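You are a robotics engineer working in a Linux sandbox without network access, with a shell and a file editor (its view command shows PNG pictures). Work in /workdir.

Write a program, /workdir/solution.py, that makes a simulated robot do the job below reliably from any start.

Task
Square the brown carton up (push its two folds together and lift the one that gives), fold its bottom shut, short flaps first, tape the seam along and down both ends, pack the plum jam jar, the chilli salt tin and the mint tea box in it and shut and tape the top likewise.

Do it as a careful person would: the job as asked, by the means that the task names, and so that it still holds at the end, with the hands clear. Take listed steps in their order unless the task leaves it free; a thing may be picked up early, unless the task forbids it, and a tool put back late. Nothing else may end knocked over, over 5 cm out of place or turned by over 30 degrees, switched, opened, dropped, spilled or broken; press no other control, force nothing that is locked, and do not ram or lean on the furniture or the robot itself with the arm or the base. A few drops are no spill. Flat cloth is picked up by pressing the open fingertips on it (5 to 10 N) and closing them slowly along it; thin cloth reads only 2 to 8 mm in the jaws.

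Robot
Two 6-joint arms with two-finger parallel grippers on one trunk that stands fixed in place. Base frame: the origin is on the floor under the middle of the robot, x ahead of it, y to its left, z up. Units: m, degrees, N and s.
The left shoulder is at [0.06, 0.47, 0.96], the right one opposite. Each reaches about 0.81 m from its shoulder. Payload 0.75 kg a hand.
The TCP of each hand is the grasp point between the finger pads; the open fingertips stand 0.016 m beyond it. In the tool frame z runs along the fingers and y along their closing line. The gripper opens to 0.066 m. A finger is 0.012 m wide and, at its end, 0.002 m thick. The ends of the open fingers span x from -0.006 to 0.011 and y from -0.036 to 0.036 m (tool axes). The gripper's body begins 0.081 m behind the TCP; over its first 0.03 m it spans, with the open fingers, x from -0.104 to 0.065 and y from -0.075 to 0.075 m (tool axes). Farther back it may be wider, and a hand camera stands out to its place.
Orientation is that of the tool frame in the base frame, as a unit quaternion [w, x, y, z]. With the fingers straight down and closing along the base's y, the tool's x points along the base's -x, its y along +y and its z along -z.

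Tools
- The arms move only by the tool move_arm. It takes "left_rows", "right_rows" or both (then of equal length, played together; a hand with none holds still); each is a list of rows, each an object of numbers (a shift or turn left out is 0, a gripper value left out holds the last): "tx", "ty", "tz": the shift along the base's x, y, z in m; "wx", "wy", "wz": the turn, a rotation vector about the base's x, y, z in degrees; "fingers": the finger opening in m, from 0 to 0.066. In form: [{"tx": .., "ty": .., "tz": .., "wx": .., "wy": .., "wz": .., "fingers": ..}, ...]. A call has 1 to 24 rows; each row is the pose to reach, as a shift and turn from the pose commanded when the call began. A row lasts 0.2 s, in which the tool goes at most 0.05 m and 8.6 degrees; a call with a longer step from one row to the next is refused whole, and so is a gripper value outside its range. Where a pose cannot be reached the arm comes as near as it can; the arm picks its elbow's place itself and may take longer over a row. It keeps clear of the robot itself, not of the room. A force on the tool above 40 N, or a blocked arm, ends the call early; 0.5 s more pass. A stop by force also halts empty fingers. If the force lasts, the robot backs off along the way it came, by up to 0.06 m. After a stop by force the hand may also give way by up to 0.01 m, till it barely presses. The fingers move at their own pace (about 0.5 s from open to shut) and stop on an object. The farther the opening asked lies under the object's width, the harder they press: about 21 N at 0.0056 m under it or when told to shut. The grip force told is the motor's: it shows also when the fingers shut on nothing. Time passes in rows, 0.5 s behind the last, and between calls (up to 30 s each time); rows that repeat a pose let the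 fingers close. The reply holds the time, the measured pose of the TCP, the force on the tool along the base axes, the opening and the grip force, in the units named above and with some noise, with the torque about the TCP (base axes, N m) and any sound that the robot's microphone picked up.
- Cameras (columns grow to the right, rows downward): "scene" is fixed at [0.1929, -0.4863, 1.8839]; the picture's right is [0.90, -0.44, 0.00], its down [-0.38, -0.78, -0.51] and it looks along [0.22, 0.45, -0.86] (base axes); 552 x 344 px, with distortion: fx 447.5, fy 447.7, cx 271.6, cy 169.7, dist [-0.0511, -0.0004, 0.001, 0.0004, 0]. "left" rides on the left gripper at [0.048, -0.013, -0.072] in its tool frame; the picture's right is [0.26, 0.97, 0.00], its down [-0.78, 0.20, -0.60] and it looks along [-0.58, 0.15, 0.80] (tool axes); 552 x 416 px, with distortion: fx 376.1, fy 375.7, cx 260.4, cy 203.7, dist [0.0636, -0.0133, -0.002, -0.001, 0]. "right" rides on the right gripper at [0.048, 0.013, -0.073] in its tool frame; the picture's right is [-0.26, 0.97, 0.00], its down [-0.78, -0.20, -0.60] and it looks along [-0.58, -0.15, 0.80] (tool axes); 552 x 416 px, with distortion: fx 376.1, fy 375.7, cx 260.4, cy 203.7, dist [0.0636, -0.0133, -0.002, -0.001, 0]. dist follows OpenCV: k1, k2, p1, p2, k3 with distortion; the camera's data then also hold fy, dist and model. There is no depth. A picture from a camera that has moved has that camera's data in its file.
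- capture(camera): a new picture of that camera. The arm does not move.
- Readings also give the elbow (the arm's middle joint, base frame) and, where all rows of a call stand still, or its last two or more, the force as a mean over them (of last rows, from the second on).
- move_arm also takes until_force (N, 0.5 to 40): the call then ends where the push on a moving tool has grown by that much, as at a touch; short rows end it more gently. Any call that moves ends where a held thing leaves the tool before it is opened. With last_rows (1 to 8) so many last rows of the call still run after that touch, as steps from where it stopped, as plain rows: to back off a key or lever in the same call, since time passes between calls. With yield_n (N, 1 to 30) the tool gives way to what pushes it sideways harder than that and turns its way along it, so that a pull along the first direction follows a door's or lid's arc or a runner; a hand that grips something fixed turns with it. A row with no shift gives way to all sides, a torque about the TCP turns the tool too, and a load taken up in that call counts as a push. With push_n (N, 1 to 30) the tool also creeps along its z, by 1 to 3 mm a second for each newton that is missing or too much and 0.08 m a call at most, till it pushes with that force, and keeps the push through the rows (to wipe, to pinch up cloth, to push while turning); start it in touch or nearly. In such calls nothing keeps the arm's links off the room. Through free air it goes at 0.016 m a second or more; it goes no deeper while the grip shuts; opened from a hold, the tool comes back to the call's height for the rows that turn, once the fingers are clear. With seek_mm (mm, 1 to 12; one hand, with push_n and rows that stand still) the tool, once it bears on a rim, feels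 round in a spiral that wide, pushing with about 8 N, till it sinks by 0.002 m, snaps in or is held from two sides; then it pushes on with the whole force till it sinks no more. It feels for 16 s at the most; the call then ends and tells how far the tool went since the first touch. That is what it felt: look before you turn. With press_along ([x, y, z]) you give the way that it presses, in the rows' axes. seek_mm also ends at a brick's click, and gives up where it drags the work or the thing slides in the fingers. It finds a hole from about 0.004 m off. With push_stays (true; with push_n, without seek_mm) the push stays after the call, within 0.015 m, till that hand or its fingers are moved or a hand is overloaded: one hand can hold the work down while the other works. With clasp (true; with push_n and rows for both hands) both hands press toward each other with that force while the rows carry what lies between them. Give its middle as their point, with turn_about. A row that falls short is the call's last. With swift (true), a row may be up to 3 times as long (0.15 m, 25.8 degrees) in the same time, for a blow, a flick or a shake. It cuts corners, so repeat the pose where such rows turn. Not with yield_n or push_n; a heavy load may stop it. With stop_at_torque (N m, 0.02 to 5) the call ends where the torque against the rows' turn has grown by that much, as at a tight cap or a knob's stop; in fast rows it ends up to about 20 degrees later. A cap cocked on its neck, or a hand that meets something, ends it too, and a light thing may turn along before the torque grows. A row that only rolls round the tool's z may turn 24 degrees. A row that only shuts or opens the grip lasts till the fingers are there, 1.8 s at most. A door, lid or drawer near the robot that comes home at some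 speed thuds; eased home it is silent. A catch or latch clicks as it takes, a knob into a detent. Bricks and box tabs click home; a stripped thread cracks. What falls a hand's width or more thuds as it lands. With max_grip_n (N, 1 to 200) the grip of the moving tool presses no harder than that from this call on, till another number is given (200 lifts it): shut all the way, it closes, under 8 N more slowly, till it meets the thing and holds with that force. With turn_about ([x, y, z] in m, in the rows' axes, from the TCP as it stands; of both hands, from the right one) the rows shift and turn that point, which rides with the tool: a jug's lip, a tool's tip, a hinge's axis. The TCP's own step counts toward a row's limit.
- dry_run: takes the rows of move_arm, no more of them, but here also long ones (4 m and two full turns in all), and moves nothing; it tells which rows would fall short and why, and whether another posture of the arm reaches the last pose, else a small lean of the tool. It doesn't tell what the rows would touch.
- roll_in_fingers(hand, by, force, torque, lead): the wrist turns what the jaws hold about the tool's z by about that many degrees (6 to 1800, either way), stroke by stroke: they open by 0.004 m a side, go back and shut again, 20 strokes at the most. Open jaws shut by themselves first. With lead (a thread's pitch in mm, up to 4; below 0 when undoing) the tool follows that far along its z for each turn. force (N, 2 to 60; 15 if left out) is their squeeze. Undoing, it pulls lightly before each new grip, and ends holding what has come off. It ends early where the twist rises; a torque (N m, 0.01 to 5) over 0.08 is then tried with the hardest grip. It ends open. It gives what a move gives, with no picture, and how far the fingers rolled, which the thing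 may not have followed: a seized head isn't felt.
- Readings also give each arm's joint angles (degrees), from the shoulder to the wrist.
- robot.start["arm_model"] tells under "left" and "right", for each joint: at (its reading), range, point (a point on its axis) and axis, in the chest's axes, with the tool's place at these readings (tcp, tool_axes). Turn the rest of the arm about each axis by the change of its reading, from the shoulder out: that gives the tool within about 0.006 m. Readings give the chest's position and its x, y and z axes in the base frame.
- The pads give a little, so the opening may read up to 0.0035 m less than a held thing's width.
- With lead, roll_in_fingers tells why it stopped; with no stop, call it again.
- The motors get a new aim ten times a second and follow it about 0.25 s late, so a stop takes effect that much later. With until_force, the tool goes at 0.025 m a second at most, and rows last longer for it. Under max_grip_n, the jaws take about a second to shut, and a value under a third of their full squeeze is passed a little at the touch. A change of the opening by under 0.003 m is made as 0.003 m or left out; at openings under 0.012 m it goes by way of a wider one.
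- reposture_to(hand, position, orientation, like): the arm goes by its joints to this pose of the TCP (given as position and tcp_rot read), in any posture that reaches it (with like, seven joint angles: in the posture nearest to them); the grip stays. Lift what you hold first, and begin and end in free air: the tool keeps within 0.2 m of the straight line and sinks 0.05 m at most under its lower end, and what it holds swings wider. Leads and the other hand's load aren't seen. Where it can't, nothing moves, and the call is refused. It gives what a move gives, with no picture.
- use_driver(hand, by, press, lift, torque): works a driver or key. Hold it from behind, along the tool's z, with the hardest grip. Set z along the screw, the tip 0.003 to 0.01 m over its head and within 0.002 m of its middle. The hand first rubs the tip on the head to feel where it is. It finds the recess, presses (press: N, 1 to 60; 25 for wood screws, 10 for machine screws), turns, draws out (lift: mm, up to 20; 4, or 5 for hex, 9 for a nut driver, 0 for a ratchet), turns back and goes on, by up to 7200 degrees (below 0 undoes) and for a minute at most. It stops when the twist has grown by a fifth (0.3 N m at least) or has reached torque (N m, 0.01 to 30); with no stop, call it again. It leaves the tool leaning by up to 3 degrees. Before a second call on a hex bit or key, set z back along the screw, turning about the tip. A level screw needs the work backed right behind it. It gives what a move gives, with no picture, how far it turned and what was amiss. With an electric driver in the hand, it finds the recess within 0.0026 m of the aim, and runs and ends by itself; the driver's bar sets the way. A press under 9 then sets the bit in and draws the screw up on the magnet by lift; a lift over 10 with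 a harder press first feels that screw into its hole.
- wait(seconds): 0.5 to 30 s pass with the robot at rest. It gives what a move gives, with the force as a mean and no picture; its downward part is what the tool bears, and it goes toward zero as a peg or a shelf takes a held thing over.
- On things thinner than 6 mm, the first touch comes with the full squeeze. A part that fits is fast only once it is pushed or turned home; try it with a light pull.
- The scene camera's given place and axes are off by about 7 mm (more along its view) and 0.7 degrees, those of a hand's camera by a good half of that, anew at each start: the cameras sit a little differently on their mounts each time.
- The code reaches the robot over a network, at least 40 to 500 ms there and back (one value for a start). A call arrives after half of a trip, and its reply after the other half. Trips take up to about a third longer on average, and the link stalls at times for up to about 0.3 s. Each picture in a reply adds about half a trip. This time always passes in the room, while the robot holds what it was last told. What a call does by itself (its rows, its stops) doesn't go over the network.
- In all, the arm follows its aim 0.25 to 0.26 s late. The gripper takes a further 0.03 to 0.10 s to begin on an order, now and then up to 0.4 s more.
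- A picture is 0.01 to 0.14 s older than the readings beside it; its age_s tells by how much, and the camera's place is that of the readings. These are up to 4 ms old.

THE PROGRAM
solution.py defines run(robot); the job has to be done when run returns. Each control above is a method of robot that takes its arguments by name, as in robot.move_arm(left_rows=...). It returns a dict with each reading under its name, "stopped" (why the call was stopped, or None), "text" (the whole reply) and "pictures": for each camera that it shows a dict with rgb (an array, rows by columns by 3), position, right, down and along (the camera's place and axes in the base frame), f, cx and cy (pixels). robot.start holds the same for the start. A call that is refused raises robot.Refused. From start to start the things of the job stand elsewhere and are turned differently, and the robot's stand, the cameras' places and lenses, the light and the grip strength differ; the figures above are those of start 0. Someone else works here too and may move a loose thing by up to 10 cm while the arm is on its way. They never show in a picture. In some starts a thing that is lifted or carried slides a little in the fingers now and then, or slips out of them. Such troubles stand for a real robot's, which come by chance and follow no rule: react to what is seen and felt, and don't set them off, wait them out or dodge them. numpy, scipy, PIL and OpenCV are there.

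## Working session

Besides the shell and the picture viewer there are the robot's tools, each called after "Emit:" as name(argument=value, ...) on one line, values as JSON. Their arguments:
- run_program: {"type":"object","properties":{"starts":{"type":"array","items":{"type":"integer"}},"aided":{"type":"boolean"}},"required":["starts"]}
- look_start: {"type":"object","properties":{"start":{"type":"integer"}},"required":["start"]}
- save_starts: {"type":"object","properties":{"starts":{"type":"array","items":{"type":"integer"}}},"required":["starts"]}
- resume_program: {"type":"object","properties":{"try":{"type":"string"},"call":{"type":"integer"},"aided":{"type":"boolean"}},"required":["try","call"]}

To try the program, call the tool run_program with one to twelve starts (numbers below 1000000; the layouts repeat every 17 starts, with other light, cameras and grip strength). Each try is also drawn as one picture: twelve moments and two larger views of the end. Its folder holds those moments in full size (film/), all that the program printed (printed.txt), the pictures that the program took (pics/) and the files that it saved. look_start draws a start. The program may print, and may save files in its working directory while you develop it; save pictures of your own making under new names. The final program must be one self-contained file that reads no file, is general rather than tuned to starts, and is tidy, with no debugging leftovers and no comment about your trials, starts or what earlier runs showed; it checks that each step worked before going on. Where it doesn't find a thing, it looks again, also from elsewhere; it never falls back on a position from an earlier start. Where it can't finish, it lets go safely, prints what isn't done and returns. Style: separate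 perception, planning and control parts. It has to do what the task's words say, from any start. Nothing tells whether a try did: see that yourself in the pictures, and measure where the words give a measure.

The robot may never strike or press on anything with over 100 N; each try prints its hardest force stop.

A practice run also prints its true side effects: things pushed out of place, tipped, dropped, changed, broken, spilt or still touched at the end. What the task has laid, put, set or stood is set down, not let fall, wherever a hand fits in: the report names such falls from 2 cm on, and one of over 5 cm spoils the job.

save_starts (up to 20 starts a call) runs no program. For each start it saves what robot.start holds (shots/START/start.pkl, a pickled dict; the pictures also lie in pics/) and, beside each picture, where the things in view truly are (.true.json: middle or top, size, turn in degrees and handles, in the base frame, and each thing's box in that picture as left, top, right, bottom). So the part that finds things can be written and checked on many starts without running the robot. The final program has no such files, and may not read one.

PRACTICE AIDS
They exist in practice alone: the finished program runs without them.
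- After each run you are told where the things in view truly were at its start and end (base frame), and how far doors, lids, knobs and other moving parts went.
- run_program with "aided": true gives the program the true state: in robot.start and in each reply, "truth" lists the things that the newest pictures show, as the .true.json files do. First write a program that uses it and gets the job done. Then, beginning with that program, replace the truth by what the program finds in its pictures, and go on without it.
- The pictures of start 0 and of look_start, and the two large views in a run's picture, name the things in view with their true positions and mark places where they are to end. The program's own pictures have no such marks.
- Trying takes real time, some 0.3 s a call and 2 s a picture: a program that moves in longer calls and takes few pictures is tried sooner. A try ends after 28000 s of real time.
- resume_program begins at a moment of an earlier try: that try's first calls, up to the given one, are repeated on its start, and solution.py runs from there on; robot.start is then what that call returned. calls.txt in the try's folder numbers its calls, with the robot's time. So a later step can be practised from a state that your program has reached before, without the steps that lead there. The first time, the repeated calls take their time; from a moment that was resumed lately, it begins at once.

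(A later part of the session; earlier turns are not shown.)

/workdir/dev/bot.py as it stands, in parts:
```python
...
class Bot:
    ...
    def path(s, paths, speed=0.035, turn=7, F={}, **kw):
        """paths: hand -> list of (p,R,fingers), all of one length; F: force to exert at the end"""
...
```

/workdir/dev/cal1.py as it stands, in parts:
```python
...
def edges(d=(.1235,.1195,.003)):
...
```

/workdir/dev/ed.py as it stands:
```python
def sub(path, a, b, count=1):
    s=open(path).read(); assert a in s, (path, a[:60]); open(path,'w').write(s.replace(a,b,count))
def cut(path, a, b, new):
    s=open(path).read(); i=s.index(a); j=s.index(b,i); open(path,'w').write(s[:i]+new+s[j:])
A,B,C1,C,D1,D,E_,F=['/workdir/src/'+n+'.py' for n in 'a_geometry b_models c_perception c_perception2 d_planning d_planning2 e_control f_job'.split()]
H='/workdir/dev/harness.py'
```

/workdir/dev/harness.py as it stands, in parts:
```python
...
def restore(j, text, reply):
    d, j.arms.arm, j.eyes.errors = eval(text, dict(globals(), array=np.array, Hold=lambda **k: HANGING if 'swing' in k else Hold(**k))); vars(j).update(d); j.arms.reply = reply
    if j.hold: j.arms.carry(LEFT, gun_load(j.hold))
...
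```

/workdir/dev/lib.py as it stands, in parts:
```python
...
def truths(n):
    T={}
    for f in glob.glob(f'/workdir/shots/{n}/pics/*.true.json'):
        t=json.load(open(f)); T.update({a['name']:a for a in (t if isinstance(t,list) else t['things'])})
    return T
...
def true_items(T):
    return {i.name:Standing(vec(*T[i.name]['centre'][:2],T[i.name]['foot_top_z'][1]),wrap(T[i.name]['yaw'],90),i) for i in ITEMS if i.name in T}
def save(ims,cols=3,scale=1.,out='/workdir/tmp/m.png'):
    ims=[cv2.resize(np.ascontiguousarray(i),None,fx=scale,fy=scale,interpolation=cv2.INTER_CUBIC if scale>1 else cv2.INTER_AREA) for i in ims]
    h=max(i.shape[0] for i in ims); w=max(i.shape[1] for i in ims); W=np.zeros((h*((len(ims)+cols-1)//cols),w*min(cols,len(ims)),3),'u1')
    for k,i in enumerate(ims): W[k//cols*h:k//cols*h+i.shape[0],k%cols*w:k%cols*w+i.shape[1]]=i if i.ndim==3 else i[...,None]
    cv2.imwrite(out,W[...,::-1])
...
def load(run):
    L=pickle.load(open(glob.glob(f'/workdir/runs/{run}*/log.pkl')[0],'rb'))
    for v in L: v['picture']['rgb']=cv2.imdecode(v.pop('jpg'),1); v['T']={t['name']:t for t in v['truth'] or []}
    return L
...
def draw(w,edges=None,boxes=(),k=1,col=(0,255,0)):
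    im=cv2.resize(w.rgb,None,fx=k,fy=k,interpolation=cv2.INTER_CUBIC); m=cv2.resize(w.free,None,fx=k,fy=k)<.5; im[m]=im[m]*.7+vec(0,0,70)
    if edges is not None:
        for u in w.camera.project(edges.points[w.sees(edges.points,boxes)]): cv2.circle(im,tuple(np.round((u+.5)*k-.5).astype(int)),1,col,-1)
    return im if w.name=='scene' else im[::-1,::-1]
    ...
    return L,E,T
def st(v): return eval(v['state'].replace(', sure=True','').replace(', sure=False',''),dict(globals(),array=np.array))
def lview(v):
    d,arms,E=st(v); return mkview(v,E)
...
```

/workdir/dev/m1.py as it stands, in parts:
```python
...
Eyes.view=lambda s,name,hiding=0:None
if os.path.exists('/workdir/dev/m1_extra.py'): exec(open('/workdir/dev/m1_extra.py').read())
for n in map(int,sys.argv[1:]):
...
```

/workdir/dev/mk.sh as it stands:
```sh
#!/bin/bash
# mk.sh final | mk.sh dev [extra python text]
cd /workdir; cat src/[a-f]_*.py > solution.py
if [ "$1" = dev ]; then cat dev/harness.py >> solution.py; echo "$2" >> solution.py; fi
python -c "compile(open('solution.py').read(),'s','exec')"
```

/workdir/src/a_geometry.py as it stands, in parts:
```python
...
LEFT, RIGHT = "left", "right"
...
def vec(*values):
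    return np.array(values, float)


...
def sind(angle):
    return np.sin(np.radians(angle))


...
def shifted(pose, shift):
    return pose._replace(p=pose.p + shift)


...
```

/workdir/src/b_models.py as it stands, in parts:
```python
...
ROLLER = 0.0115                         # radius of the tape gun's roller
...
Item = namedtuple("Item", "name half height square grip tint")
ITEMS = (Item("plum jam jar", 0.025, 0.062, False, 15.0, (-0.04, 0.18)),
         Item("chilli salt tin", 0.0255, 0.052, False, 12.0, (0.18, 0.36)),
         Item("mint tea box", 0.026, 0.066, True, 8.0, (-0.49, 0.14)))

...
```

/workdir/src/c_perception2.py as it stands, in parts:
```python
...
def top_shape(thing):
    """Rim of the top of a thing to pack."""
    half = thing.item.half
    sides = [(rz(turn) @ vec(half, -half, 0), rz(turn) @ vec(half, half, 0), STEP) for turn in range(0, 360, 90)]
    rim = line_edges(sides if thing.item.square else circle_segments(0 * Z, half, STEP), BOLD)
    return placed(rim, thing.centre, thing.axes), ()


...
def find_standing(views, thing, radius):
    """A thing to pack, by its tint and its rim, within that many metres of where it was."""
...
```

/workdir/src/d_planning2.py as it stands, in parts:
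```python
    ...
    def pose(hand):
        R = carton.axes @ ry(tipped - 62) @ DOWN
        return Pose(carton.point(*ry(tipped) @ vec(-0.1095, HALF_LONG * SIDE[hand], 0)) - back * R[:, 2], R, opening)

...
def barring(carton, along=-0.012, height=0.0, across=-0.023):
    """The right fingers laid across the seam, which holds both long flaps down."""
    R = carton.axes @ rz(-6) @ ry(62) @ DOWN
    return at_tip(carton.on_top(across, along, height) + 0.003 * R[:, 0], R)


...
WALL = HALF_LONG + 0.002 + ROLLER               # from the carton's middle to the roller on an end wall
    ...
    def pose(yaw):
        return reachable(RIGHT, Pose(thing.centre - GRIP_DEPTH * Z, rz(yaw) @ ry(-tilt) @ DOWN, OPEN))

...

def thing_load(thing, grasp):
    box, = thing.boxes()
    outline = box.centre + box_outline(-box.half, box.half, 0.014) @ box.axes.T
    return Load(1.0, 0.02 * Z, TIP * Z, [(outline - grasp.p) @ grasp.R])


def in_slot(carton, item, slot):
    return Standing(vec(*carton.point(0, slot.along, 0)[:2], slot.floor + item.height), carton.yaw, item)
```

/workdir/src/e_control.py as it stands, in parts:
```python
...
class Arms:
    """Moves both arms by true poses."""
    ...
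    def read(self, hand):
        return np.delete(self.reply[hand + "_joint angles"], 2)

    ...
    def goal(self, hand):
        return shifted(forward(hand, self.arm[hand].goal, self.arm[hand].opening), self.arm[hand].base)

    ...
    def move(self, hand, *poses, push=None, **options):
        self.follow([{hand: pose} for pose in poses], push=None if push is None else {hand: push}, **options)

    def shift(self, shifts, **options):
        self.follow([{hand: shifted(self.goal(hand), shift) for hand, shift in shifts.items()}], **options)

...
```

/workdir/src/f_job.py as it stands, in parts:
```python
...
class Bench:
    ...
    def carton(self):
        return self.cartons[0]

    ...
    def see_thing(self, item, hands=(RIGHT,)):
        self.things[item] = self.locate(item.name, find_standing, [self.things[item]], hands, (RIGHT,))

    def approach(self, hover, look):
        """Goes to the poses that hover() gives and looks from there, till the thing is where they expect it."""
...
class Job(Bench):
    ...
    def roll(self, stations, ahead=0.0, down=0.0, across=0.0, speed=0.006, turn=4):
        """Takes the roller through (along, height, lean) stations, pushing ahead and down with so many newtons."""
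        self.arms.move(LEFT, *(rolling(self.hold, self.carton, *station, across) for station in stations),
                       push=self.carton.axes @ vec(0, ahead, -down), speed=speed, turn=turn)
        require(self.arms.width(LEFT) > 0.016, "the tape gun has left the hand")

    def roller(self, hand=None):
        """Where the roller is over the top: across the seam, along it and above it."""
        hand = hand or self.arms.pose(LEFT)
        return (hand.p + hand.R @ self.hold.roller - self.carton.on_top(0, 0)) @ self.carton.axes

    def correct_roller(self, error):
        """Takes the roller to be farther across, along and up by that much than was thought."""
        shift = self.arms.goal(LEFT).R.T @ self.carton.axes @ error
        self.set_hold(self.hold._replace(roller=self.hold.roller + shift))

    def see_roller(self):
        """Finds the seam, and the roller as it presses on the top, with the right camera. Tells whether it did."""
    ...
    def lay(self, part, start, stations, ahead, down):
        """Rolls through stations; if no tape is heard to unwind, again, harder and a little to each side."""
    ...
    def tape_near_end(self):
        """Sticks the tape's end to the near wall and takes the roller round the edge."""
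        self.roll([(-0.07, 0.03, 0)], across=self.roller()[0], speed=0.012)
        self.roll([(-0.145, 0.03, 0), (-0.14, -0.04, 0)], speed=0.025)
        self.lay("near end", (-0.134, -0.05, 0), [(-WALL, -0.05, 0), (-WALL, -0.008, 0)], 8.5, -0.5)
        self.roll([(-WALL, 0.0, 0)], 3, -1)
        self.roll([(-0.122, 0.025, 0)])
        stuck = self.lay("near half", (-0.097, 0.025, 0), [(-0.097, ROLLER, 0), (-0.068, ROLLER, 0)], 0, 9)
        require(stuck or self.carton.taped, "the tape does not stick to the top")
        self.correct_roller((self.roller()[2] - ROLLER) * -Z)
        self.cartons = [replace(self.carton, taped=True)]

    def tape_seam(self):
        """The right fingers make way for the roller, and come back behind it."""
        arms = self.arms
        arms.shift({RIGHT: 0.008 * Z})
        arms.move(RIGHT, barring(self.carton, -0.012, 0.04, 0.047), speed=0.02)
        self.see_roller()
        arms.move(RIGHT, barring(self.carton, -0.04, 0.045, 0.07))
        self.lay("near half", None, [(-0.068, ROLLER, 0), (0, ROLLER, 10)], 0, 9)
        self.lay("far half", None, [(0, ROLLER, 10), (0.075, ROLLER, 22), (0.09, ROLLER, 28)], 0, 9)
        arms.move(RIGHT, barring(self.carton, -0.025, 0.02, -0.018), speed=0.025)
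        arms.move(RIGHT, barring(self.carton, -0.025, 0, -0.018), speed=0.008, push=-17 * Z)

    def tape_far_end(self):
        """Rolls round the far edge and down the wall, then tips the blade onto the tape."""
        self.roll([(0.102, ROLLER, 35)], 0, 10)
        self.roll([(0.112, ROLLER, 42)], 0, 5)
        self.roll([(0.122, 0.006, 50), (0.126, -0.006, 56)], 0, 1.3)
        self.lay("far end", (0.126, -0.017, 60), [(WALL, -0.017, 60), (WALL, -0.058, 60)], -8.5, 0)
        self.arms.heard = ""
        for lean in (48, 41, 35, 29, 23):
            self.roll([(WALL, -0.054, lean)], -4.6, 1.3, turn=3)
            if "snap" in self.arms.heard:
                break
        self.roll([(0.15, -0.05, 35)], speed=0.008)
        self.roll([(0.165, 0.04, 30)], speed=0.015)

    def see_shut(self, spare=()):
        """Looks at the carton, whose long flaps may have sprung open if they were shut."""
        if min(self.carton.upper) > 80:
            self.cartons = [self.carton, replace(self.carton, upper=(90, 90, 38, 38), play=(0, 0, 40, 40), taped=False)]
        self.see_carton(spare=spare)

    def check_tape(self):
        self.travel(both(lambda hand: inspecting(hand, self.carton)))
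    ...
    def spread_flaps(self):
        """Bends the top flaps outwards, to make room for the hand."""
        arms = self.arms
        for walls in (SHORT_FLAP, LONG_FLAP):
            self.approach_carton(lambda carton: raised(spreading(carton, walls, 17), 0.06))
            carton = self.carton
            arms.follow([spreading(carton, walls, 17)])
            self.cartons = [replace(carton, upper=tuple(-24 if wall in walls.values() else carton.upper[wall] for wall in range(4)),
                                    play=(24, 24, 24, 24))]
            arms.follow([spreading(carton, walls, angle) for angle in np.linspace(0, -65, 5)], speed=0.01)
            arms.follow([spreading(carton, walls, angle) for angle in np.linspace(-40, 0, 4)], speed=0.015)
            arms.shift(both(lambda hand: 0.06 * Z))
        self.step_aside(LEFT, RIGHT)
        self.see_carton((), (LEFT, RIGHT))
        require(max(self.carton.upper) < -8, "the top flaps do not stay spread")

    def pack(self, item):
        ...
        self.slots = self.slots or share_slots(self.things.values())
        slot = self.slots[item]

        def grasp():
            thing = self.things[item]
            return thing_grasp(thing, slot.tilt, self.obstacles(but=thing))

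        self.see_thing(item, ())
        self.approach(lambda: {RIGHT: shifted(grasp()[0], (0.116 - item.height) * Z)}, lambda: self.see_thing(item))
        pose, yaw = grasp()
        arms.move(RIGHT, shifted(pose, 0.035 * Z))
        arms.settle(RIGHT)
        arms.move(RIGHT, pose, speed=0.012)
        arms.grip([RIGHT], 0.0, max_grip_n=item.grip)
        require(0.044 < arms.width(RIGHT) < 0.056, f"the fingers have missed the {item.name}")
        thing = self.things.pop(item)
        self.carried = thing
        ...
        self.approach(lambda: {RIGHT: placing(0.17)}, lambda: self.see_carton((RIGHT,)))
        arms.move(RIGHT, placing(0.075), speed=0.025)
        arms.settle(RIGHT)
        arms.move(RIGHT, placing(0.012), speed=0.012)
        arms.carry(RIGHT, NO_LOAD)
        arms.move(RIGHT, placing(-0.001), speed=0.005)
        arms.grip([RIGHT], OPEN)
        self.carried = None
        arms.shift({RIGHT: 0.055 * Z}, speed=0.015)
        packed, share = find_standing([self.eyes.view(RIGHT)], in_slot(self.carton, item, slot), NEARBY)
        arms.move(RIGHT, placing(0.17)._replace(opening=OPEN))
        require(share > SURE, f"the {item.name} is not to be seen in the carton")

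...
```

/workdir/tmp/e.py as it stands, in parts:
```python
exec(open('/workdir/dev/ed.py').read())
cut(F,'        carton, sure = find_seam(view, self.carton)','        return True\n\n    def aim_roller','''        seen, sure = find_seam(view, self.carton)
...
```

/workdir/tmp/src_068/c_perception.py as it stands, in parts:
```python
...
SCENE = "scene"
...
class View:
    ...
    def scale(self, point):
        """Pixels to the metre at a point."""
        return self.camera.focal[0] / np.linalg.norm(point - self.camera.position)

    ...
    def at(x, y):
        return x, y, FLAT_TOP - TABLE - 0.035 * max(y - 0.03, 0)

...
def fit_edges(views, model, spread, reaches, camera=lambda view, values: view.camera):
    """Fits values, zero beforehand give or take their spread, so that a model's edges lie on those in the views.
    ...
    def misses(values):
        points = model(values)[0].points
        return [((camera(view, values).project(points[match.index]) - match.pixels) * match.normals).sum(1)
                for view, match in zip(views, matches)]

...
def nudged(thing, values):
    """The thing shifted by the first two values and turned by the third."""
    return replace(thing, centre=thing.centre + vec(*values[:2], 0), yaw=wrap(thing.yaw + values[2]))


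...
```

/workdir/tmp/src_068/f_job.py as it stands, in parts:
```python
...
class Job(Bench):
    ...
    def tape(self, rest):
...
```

View /workdir/tmp/m.png

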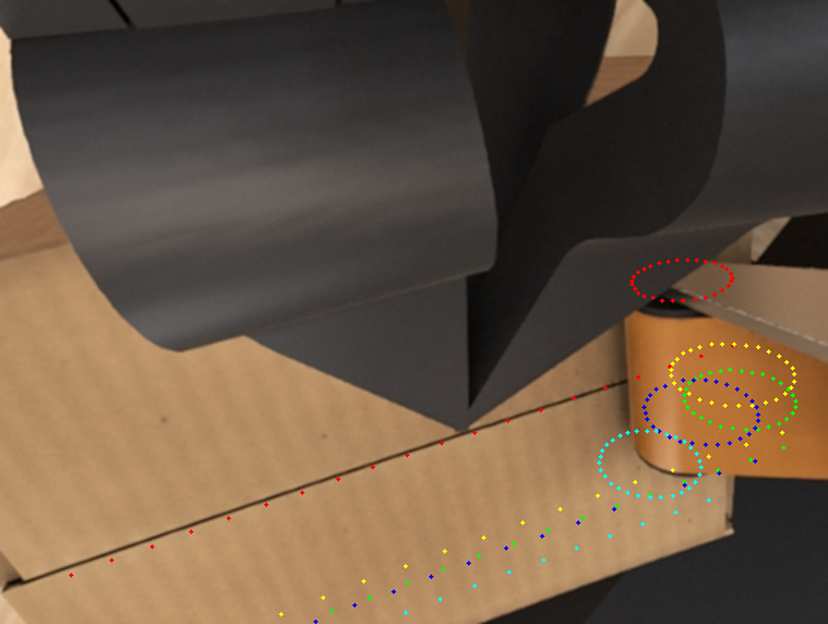

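```bash
cd /workdir; cat > tmp/e1.py <<'EOF'
exec(open('/workdir/dev/ed.py').read())
sub(F,'''        arms.move(RIGHT, barring(self.carton, -0.012, 0.04, 0.047), speed=0.02)
        self.see_roller()
''','''        arms.move(RIGHT, barring(self.carton, -0.014, 0.025, 0.03), barring(self.carton, -0.025, 0.018, 0.065), speed=0.02)
        self.see_roller()
''')
cut(F,'    def tape_far_end(self):','    def see_shut(','''    def tape_far_end(self):
        """Rolls round the far edge and down the wall, then tips the blade onto the tape."""
        self.roll([(0.102, ROLLER, 35)], 0, 10)
        self.roll([(0.112, ROLLER, 42)], 0, 5)
        self.roll([(0.122, 0.006, 50), (0.126, -0.007, 58)], 0, 1.3)
        self.roll([(WALL, -0.008, 60)], -8.5, 0)
        pried = float(np.clip(WALL - self.roller()[1], 0, 0.016))       # the wall turns the gun in the fingers

        def height(wanted, lean):
            return wanted + 1.7 * pried * sind(lean)

        self.lay("far end", None, [(WALL, min(height(-0.024, 60), -0.008), 60), (WALL, height(-0.057, 60), 60)], -8.5, 0)
        self.arms.heard = ""
        for lean in (48, 41, 35, 29, 23):
            self.roll([(WALL - pried, height(-0.054, lean), lean)], -4.2, 0.5, turn=3)
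            if "snap" in self.arms.heard:
                break
        self.roll([(0.15, -0.04, 35)], speed=0.008)
        self.roll([(0.165, 0.04, 30)], speed=0.015)

''')
EOF
python tmp/e1.py; sed -n 96,215p src/c_perception.py
```

```text
        wood = np.median(wood, 0) if len(wood) > 40 else vec(0.33, 0.2, 0)
        return -np.diff(sample(self.log, self.camera.project(points)) - wood, axis=-1)

    def edge_maps(self, slack, contrast):
        """How much an edge of each direction stands out within so many pixels of each pixel."""
        smooth = blur(self.log, max(0.6, slack / 4))
        dx, dy = (cv2.Sobel(smooth, -1, *order) / 8 for order in ((1, 0), (0, 1)))
        xx, xy, yy = (blur((a * b).sum(2), max(1.0, slack / 3)) for a, b in ((dx, dx), (dx, dy), (dy, dy)))
        size = np.sqrt(np.hypot(xx - yy, 2 * xy))
        strength = size / (size + 0.4 * contrast / max(1.0, slack / 4)) * self.free
        direction = np.degrees(np.arctan2(2 * xy, xx - yy)) / 2
        maps = []
        for turn in np.arange(TURNS) * 180 / TURNS:
            found = blur((strength * np.exp(-(wrap(direction - turn, 180) / 14) ** 2)).astype(np.float32), slack / 2)
            maps.append((found - blur(found, 3 * slack)) * self.free)
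        return np.vstack(maps)


def line_edges(segments, contrast):
    """Edges from (start, end, kind) triples."""
    rows = []
    for start, end, kind in segments:
        start, run = vec(*start), vec(*end) - start
        count = max(2, round(np.linalg.norm(run) / 0.008))
        rows += [(start + run * (index + 0.5) / count, unit(run), kind, contrast) for index in range(count)]
    return Edges(*map(np.array, zip(*rows)))


def circle_segments(centre, radius, kind, count=16):
    corners = [vec(*centre) + rz(360 * index / count) @ X * radius * 1.012 for index in range(count + 1)]
    return [(start, end, kind) for start, end in zip(corners, corners[1:])]


def placed(edges, origin, axes):
    return edges._replace(points=origin + edges.points @ axes.T, along=edges.along @ axes.T)


def picked(edges, index):
    return Edges(*(field[index] for field in edges))


def flat_edges():
    """Outline, slots and creases of the flat carton's upper layer."""
    def at(x, y):
        return x, y, FLAT_TOP - TABLE - 0.035 * max(y - 0.03, 0)

    segments = [(at(-0.04, 0.03), at(0.04, 0.03), DARK_LINE)]
    for s in (1, -1):
        near, far = sorted((s * 0.055, s * 0.115))
        segments += [(at(s * 0.1235, -0.175), at(s * 0.1235, 0.025), STEP),
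                     (at(near, -0.177), at(far, -0.177), STEP), (at(near, 0.177), at(far, 0.177), STEP),
                     (at(near, 0.027), at(far, 0.027), DARKER_LEFT), (at(far, 0.033), at(near, 0.033), DARKER_LEFT),
                     (at(s * LONG_CREASE, -0.175), at(s * LONG_CREASE, 0.025), DARK_LINE),
                     (at(s * SHORT_CREASE, 0.035), at(s * SHORT_CREASE, 0.175), DARK_LINE)]
    return line_edges(segments, FAINT)


FLAT_EDGES = flat_edges()


def image_normals(camera, edges):
    """Pixels of the edge points, and the unit vectors to the left of the edges there."""
    pixels = camera.project(edges.points)
    along = camera.project(edges.points + 0.001 * edges.along) - pixels
    along /= np.linalg.norm(along, axis=-1, keepdims=True) + 1e-9
    return pixels, along[..., ::-1] * (1, -1)


def match_edges(view, edges, boxes, reach):
    """Finds each visible edge point within so many pixels across its edge."""
    index = np.flatnonzero(view.sees(edges.points, boxes))
    if not len(index):
        return Match(index, np.zeros((0, 2)), np.zeros((0, 2)), 0)
    edges = picked(edges, index)
    pixels, normals = image_normals(view.camera, edges)
    wide = int(np.clip(0.0035 * view.scale(edges.points.mean(0)), 2, 5))
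    across, along = np.arange(-reach - wide, reach + wide + 1), np.arange(-wide, wide + 1)
    grid = (pixels[:, None, None] + across[:, None, None] * normals[:, None, None]
            + along[:, None] * (normals[:, ::-1] * (1, -1))[:, None, None])
    colour = sample(view.log, grid).mean(2)
    light, count = colour.mean(2), 2 * reach + 1
    change = colour[:, wide + 1:][:, :count] - colour[:, wide - 1:][:, :count]
    line = (light[:, :count] + light[:, -count:]) / 2 - light[:, wide:-wide]
    response = np.choose(edges.kind[:, None], [np.linalg.norm(change, axis=2), line, -change.mean(2)])
    best = (response * (1 - 0.5 * np.linspace(-1, 1, count) ** 2)).argmax(1)
    before, peak, after = (response[np.arange(len(best)), np.clip(best + k, 0, count - 1)] for k in (-1, 0, 1))
    offset = best - reach + np.clip(0.5 * (before - after) / np.minimum(before - 2 * peak + after, -1e-6), -1, 1)
    free = sample(view.free, grid[:, :, wide]).min(1) > 0.99
    good = free & (best > 0) & (best < count - 1) & (peak > edges.contrast)
    return Match(index[good], (pixels + normals * offset[:, None])[good], normals[good], free.sum())


def fit_edges(views, model, spread, reaches, camera=lambda view, values: view.camera):
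    """Fits values, zero beforehand give or take their spread, so that a model's edges lie on those in the views.

    model(values) gives edges and the boxes that may hide them. Returns the values, their uncertainty,
    and for each view how many edge points were confirmed and how many were looked for.
    """
    values = np.zeros(len(spread))

    def misses(values):
        points = model(values)[0].points
        return [((camera(view, values).project(points[match.index]) - match.pixels) * match.normals).sum(1)
                for view, match in zip(views, matches)]

    for reach in reaches:
        edges, boxes = model(values)
        matches = [match_edges(view, edges, boxes, max(2, round(reach * (0.5 if view.name == SCENE else 1))))
                   for view in views]
        noise = np.concatenate([np.full(len(match.index), max(0.8, reach / 4) * (0.6 if view.name == SCENE else 1))
                                for view, match in zip(views, matches)])
        miss = np.concatenate(misses(values)) / noise
        slopes = np.column_stack([(np.concatenate(misses(values + 0.01 * step)) / noise - miss) / 0.01
                                  for step in np.diag(spread)])
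        change = np.zeros(len(spread))
        for softness in (1e4, 300, 30, 6, 2, 1, 1, 1):
            weighted = slopes.T / (1 + (miss + slopes @ change) ** 2 / softness) / 4
            covariance = np.linalg.inv(weighted @ slopes + np.eye(len(spread)))
            change = -covariance @ (weighted @ miss + values / spread)
        values = values + change * spread
```

```bash
cd /workdir; sed -n 215,275p src/c_perception.py; grep -n "pried" src/f_job.py; grep -n "  = \(plum\|chilli\|mint\)" runs/075_start9/dev.txt | cut -c1-170
```

```text
        values = values + change * spread
        for view in views:
            view.camera = camera(view, values)
    counts = [((np.abs(miss) < (1.0 if view.name == SCENE else 2.0)).sum(), match.tried)
              for view, miss, match in zip(views, misses(values), matches)]
    return values, np.sqrt(np.diag(covariance)) * spread, np.array(counts)


def edge_scores(view, maps, edges, shifts):
    """How well a view's edge maps bear out edges, for each of many shifts of them."""
    normals = image_normals(view.camera, edges)[1]
    turn = np.round(np.degrees(np.arctan2(normals[:, 1], normals[:, 0])) * TURNS / 180).astype(int) % TURNS
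    pixels = view.camera.project(edges.points + shifts[:, None])
    height = view.free.shape[0]
    inside = (pixels[..., 1] > 0) & (pixels[..., 1] < height - 1)
    pixels[..., 1] += turn * height
    return (sample(maps, pixels) * inside).sum(1)


def table_grid(low, high, step):
    return np.array(list(product(np.arange(low[0], high[0] + 1e-6, step), np.arange(low[1], high[1] + 1e-6, step), [0])))


def nudged(thing, values):
    """The thing shifted by the first two values and turned by the third."""
    return replace(thing, centre=thing.centre + vec(*values[:2], 0), yaw=wrap(thing.yaw + values[2]))


def search(views, shape, thing, shifts, turns, step, keep, weights=1):
    """The few best poses, all unlike each other, among weighted shifts and turns of a thing with that shape."""
    scores = np.zeros((len(turns), len(shifts)))
    for view in views:
        maps = view.edge_maps(max(1.5, 0.7 * step * view.scale(thing.centre)), shape(thing)[0].contrast.min())
        for row, turn in zip(scores, turns):
            edges, boxes = shape(nudged(thing, (0, 0, turn)))
            edges = picked(edges, slice(None, None, 2))
            if boxes:
                edges = picked(edges, view.sees(edges.points, boxes))
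            if len(edges.points):
                row += edge_scores(view, maps, edges, shifts)
    scores *= weights
    found = []
    for _ in range(keep):
        turn, shift = np.unravel_index(scores.argmax(), scores.shape)
        found.append(nudged(thing, (*shifts[shift, :2], turns[turn])))
        scores[np.ix_(np.abs(wrap(turns - turns[turn])) < 13, np.linalg.norm(shifts - shifts[shift], axis=1) < 2.5 * step)] = -9
    return found


def flat_shape(flat):
    return placed(FLAT_EDGES, flat.centre, flat.axes), ()


def fit_pose(views, shape, thing, reaches=(8, 6, 4, 3)):
    """The thing moved onto its edges in the views, and the share of its edge points that confirm it."""
    values, _, counts = fit_edges(views, lambda values: shape(nudged(thing, values)), vec(0.01, 0.01, 5), reaches)
    return nudged(thing, values), counts[:, 0].sum() / max(counts[:, 1].sum(), 0.5 * len(shape(thing)[0].points))


def find_flat(views):
    """The flat carton anywhere on the table."""
462:        pried = float(np.clip(WALL - self.roller()[1], 0, 0.016))       # the wall turns the gun in the fingers
465:            return wanted + 1.7 * pried * sind(lean)
470:            self.roll([(WALL - pried, height(-0.054, lean), lean)], -4.2, 0.5, turn=3)
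24:  = plum jam jar pics 16.. shares [0.88] cpu 0.2 found [573 -303 806] 0.0 true [583 -303 806] 7.0 
25:  = chilli salt tin pics 17.. shares [0.89] cpu 0.2 found [486 -312 796] 0.2 true [494 -313 796] 7.0 
26:  = mint tea box pics 18.. shares [1.0] cpu 0.2 found [397 -322 810] 6.6 true [404 -324 810] 7.0 
242:  = plum jam jar pics 90.. shares [0.95] cpu 0.1 found [574 -303 806] 0.0 true [583 -303 806] 7.0 
244:  = plum jam jar pics 91.. shares [0.57, 0.57] cpu 0.6 found [575 -303 806] -1.6 true [583 -303 806] 7.0 
261:  = chilli salt tin pics 96.. shares [0.91] cpu 0.1 found [486 -312 796] 0.3 true [494 -313 796] 7.0 
263:  = chilli salt tin pics 97.. shares [0.74] cpu 0.3 found [487 -313 796] -0.0 true [494 -313 796] 7.0 
280:  = mint tea box pics 102.. shares [1.0] cpu 0.1 found [397 -322 810] 6.1 true [404 -323 810] 7.0 
282:  = mint tea box pics 103.. shares [0.54, 0.54] cpu 0.8 found [398 -324 810] 5.9 true [404 -323 810] 7.0 
```

```bash
cd /workdir; cat > tmp/t1.py <<'EOF'
exec(open('/workdir/dev/lib.py').read())
L=load('075_start9'); ims=[]
for i,it,inb in ((92,0,0),(98,1,0),(104,2,0),(95,0,1),(101,1,1),(107,2,1)):
    v=L[i]; w=lview(v); d,arms,E=st(v); item=ITEMS[it]
    g=in_slot(d['cartons'][0],item,d['slots'][item]) if inb else d['things'][item]
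    f,s=find_standing([w],g,.02); _,_,cnt=fit_edges([w],lambda x:top_shape(nudged(f,x)),vec(.01,.01,5),(4,))
    print(i,f.centre,s,cnt,true_items(v['T']).get(item.name).centre, len(top_shape(f)[0].points))
    ims.append(draw(w,top_shape(f)[0]))
save(ims,3,.9)
EOF
python tmp/t1.py
```

```text
92 [ 0.575 -0.303  0.806] 0.5730086930561804 [[15 24]] [ 0.583 -0.303  0.806] 32
98 [ 0.487 -0.313  0.796] 0.7411721824415779 [[23 26]] [ 0.494 -0.313  0.796] 32
104 [ 0.398 -0.324  0.81 ] 0.5398187584508668 [[13 24]] [ 0.404 -0.323  0.81 ] 24
95 [0.429 0.065 0.81 ] 0.5735072687047159 [[14 23]] [0.438 0.066 0.809] 32
101 [0.39  0.018 0.797] 0.7090473657663133 [[28 32]] [0.396 0.019 0.8  ] 32
107 [ 0.345 -0.029  0.814] 0.4806817872699919 [[14 24]] [ 0.35  -0.028  0.813] 24
```

View /workdir/tmp/m.png

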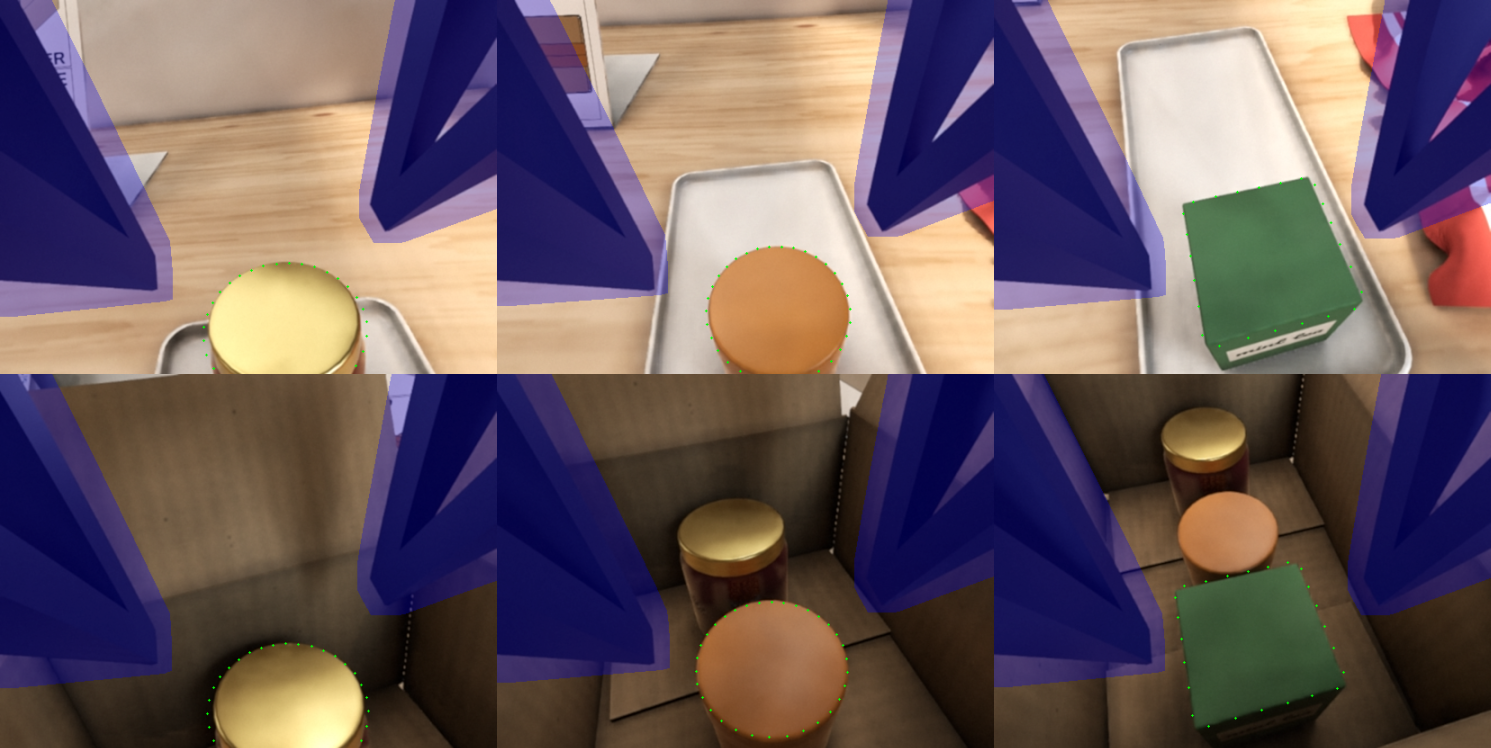

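```bash
cd /workdir; cat > tmp/e1.py <<'EOF'
exec(open('/workdir/dev/ed.py').read())
sub(C1,'''    counts = [((np.abs(miss) < (1.0 if view.name == SCENE else 2.0)).sum(), match.tried)
              for view, miss, match in zip(views, misses(values), matches)]
''','''    slack = [max(1.0 if view.name == SCENE else 2.0, 0.0013 * view.scale(edges.points.mean(0))) for view in views]
    counts = [((np.abs(miss) < most).sum(), match.tried) for miss, most, match in zip(misses(values), slack, matches)]
''')
sub(B,'Item("plum jam jar", 0.025,','Item("plum jam jar", 0.0243,')
sub(B,'Item("mint tea box", 0.026,','Item("mint tea box", 0.0252,')
sub(F,"self.approach(lambda: {RIGHT: shifted(grasp()[0], (0.116 - item.height) * Z)}, lambda: self.see_thing(item))",
      "self.approach(lambda: {RIGHT: drawn_back(grasp()[0], 0.118 - item.height)}, lambda: self.see_thing(item))")
sub(F,"        arms.shift({RIGHT: 0.055 * Z}, speed=0.015)\n","        arms.move(RIGHT, shifted(arms.goal(RIGHT), 0.03 * Z), drawn_back(arms.goal(RIGHT), 0.058), speed=0.015)\n")
sub(D,'def thing_load(','''def drawn_back(pose, height):
    """The hand raised, and backed the way it leans, so that its camera sees what it was at."""
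    return shifted(pose, height * (Z - 0.8 * pose.R[:, 2] * (1, 1, 0)))


def thing_load(''')
sub(F,'''            self.cartons = [replace(carton, upper=tuple(-24 if wall in walls.values() else carton.upper[wall] for wall in range(4)),
                                    play=(24, 24, 24, 24))]
''','''            bent_out = np.isin(range(4), list(walls.values()))
            self.cartons = [replace(carton, upper=tuple(np.where(bent_out, -24, carton.upper)), play=tuple(4 + 20 * bent_out))]
''')
sub(F,'''self.lay("near end", (-0.134, -0.05, 0), [(-WALL, -0.05, 0), (-WALL, -0.008, 0)], 8.5, -0.5)
        self.roll([(-WALL, 0.0, 0)], 3, -1)''','''self.correct_roller(0.005 * X)          # a push on this wall turns the gun aside in the fingers
        self.lay("near end", (-0.134, -0.05, 0), [(-WALL, -0.05, 0), (-WALL, -0.008, 0)], 8.5, -0.5)
        self.roll([(-WALL, 0.0, 0)], 3, -1)''')
EOF
python tmp/e1.py; python tmp/t1.py; python - <<'EOF'
exec(open('/workdir/dev/lib.py').read())
for n in range(17):
    T=truths(n); print(n,[ (np.round(np.array(T[i.name]['size'])*1000).tolist()) for i in ITEMS if i.name in T],end=' ')
EOF
python dev/m1.py 9; dev/mk.sh dev "
SUBST=True
def CODE(j):
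    for n,step in j.steps(): step()"
```

```text
0 [[52.0, 52.0, 62.0], [51.0, 51.0, 52.0], [52.0, 52.0, 66.0]] 1 [[52.0, 52.0, 62.0], [51.0, 51.0, 52.0], [52.0, 52.0, 66.0]] 2 [[52.0, 52.0, 62.0], [51.0, 51.0, 52.0], [52.0, 52.0, 66.0]] 3 [[52.0, 52.0, 62.0], [51.0, 51.0, 52.0], [52.0, 52.0, 66.0]] 4 [[52.0, 52.0, 62.0], [51.0, 51.0, 52.0], [52.0, 52.0, 66.0]] 5 [[52.0, 52.0, 62.0], [51.0, 51.0, 52.0], [52.0, 52.0, 66.0]] 6 [[52.0, 52.0, 62.0], [51.0, 51.0, 52.0], [52.0, 52.0, 66.0]] 7 [[52.0, 52.0, 62.0], [51.0, 51.0, 52.0], [52.0, 52.0, 66.0]] 8 [[52.0, 52.0, 62.0], [51.0, 51.0, 52.0], [52.0, 52.0, 66.0]] 9 [[52.0, 52.0, 62.0], [51.0, 51.0, 52.0], [52.0, 52.0, 66.0]] 10 [[52.0, 52.0, 62.0], [51.0, 51.0, 52.0], [52.0, 52.0, 66.0]] 11 [[52.0, 52.0, 62.0], [51.0, 51.0, 52.0], [52.0, 52.0, 66.0]] 12 [[52.0, 52.0, 62.0], [51.0, 51.0, 52.0], [52.0, 52.0, 66.0]] 13 [[52.0, 52.0, 62.0], [51.0, 51.0, 52.0], [52.0, 52.0, 66.0]] 14 [[52.0, 52.0, 62.0], [51.0, 51.0, 52.0], [52.0, 52.0, 66.0]] 15 [[52.0, 52.0, 62.0], [51.0, 51.0, 52.0], [52.0, 52.0, 66.0]] 16 [[52.0, 52.0, 62.0], [51.0, 51.0, 52.0], [52.0, 52.0, 66.0]] 9 FAIL squaring the carton up Trouble("the left fingertips find no hold on the flat carton's lower layer") ['square_up:232', 'pin:221']
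9 t [4] calls 38 cpu 1 {}Traceback (most recent call last):
  File "/workdir/tmp/t1.py", line 5, in <module>
    g=in_slot(d['cartons'][0],item,d['slots'][item]) if inb else d['things'][item]
                                                                 ~~~~~~~~~~~^^^^^^
KeyError: Item(name='plum jam jar', half=0.0243, height=0.062, square=False, grip=15.0, tint=(-0.04, 0.18))
```

```bash
cd /workdir; cat > tmp/e1.py <<'EOF'
exec(open('/workdir/dev/ed.py').read())
sub('/workdir/dev/m1.py',"if os.path.exists('/workdir/dev/m1_extra.py')","Arms.pose=Arms.goal\nif os.path.exists('/workdir/dev/m1_extra.py')")
sub(H,"dict(globals(), array=np.array, ","dict(globals(), array=np.array, Item=lambda name, **k: next(i for i in ITEMS if i.name == name), ")
sub('/workdir/dev/lib.py',"dict(globals(),array=np.array))","dict(globals(),array=np.array,Item=lambda name,**k: next(i for i in ITEMS if i.name==name)))")
EOF
python tmp/e1.py; python tmp/t1.py; python dev/m1.py 9 7; dev/mk.sh dev "
SUBST=True
def CODE(j):
    for n,step in j.steps(): step()"
```

```text
92 [ 0.576 -0.303  0.806] 0.9401234631877516 [[21 24]] [ 0.583 -0.303  0.806] 32
98 [ 0.487 -0.313  0.796] 0.8823478362399737 [[25 26]] [ 0.494 -0.313  0.796] 32
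104 [ 0.396 -0.324  0.81 ] 0.7467096882911548 [[18 24]] [ 0.404 -0.323  0.81 ] 24
95 [0.43  0.065 0.81 ] 0.9006742488142078 [[22 23]] [0.438 0.066 0.809] 32
101 [0.39  0.018 0.797] 0.7823970932593802 [[32 32]] [0.396 0.019 0.8  ] 32
107 [ 0.344 -0.029  0.814] 0.9604480196535439 [[24 24]] [ 0.35  -0.028  0.813] 24
9 t [4, 63, 91, 225, 264, 296, 317, 338, 358, 508, 513] calls 260 cpu 15 {'take_gun/t:cartonr': -2, 'take_gun:cartonr': -2, 'take_gun:backl': 6, 'lay:hands': 2, 'tape_near_end:hands': 3, 'tape_seam:hands': 9, 'turn_over:jointl': 7, 'turn_over:deckr': 5, 'pack:cartonr': -2, 'shut_top:hands': 11, 'put_gun:backl': 7}
7 t [5, 76, 104, 236, 275, 308, 328, 353, 378, 528, 533] calls 270 cpu 15 {'take_gun/t:cartonr': -2, 'take_gun:cartonr': -2, 'lay:hands': 2, 'tape_near_end:hands': 3, 'tape_seam:hands': 9, 'turn_over:jointl': 7, 'turn_over:deckr': 5, 'pack:cartonr': -1, 'shut_top:hands': 11}
```

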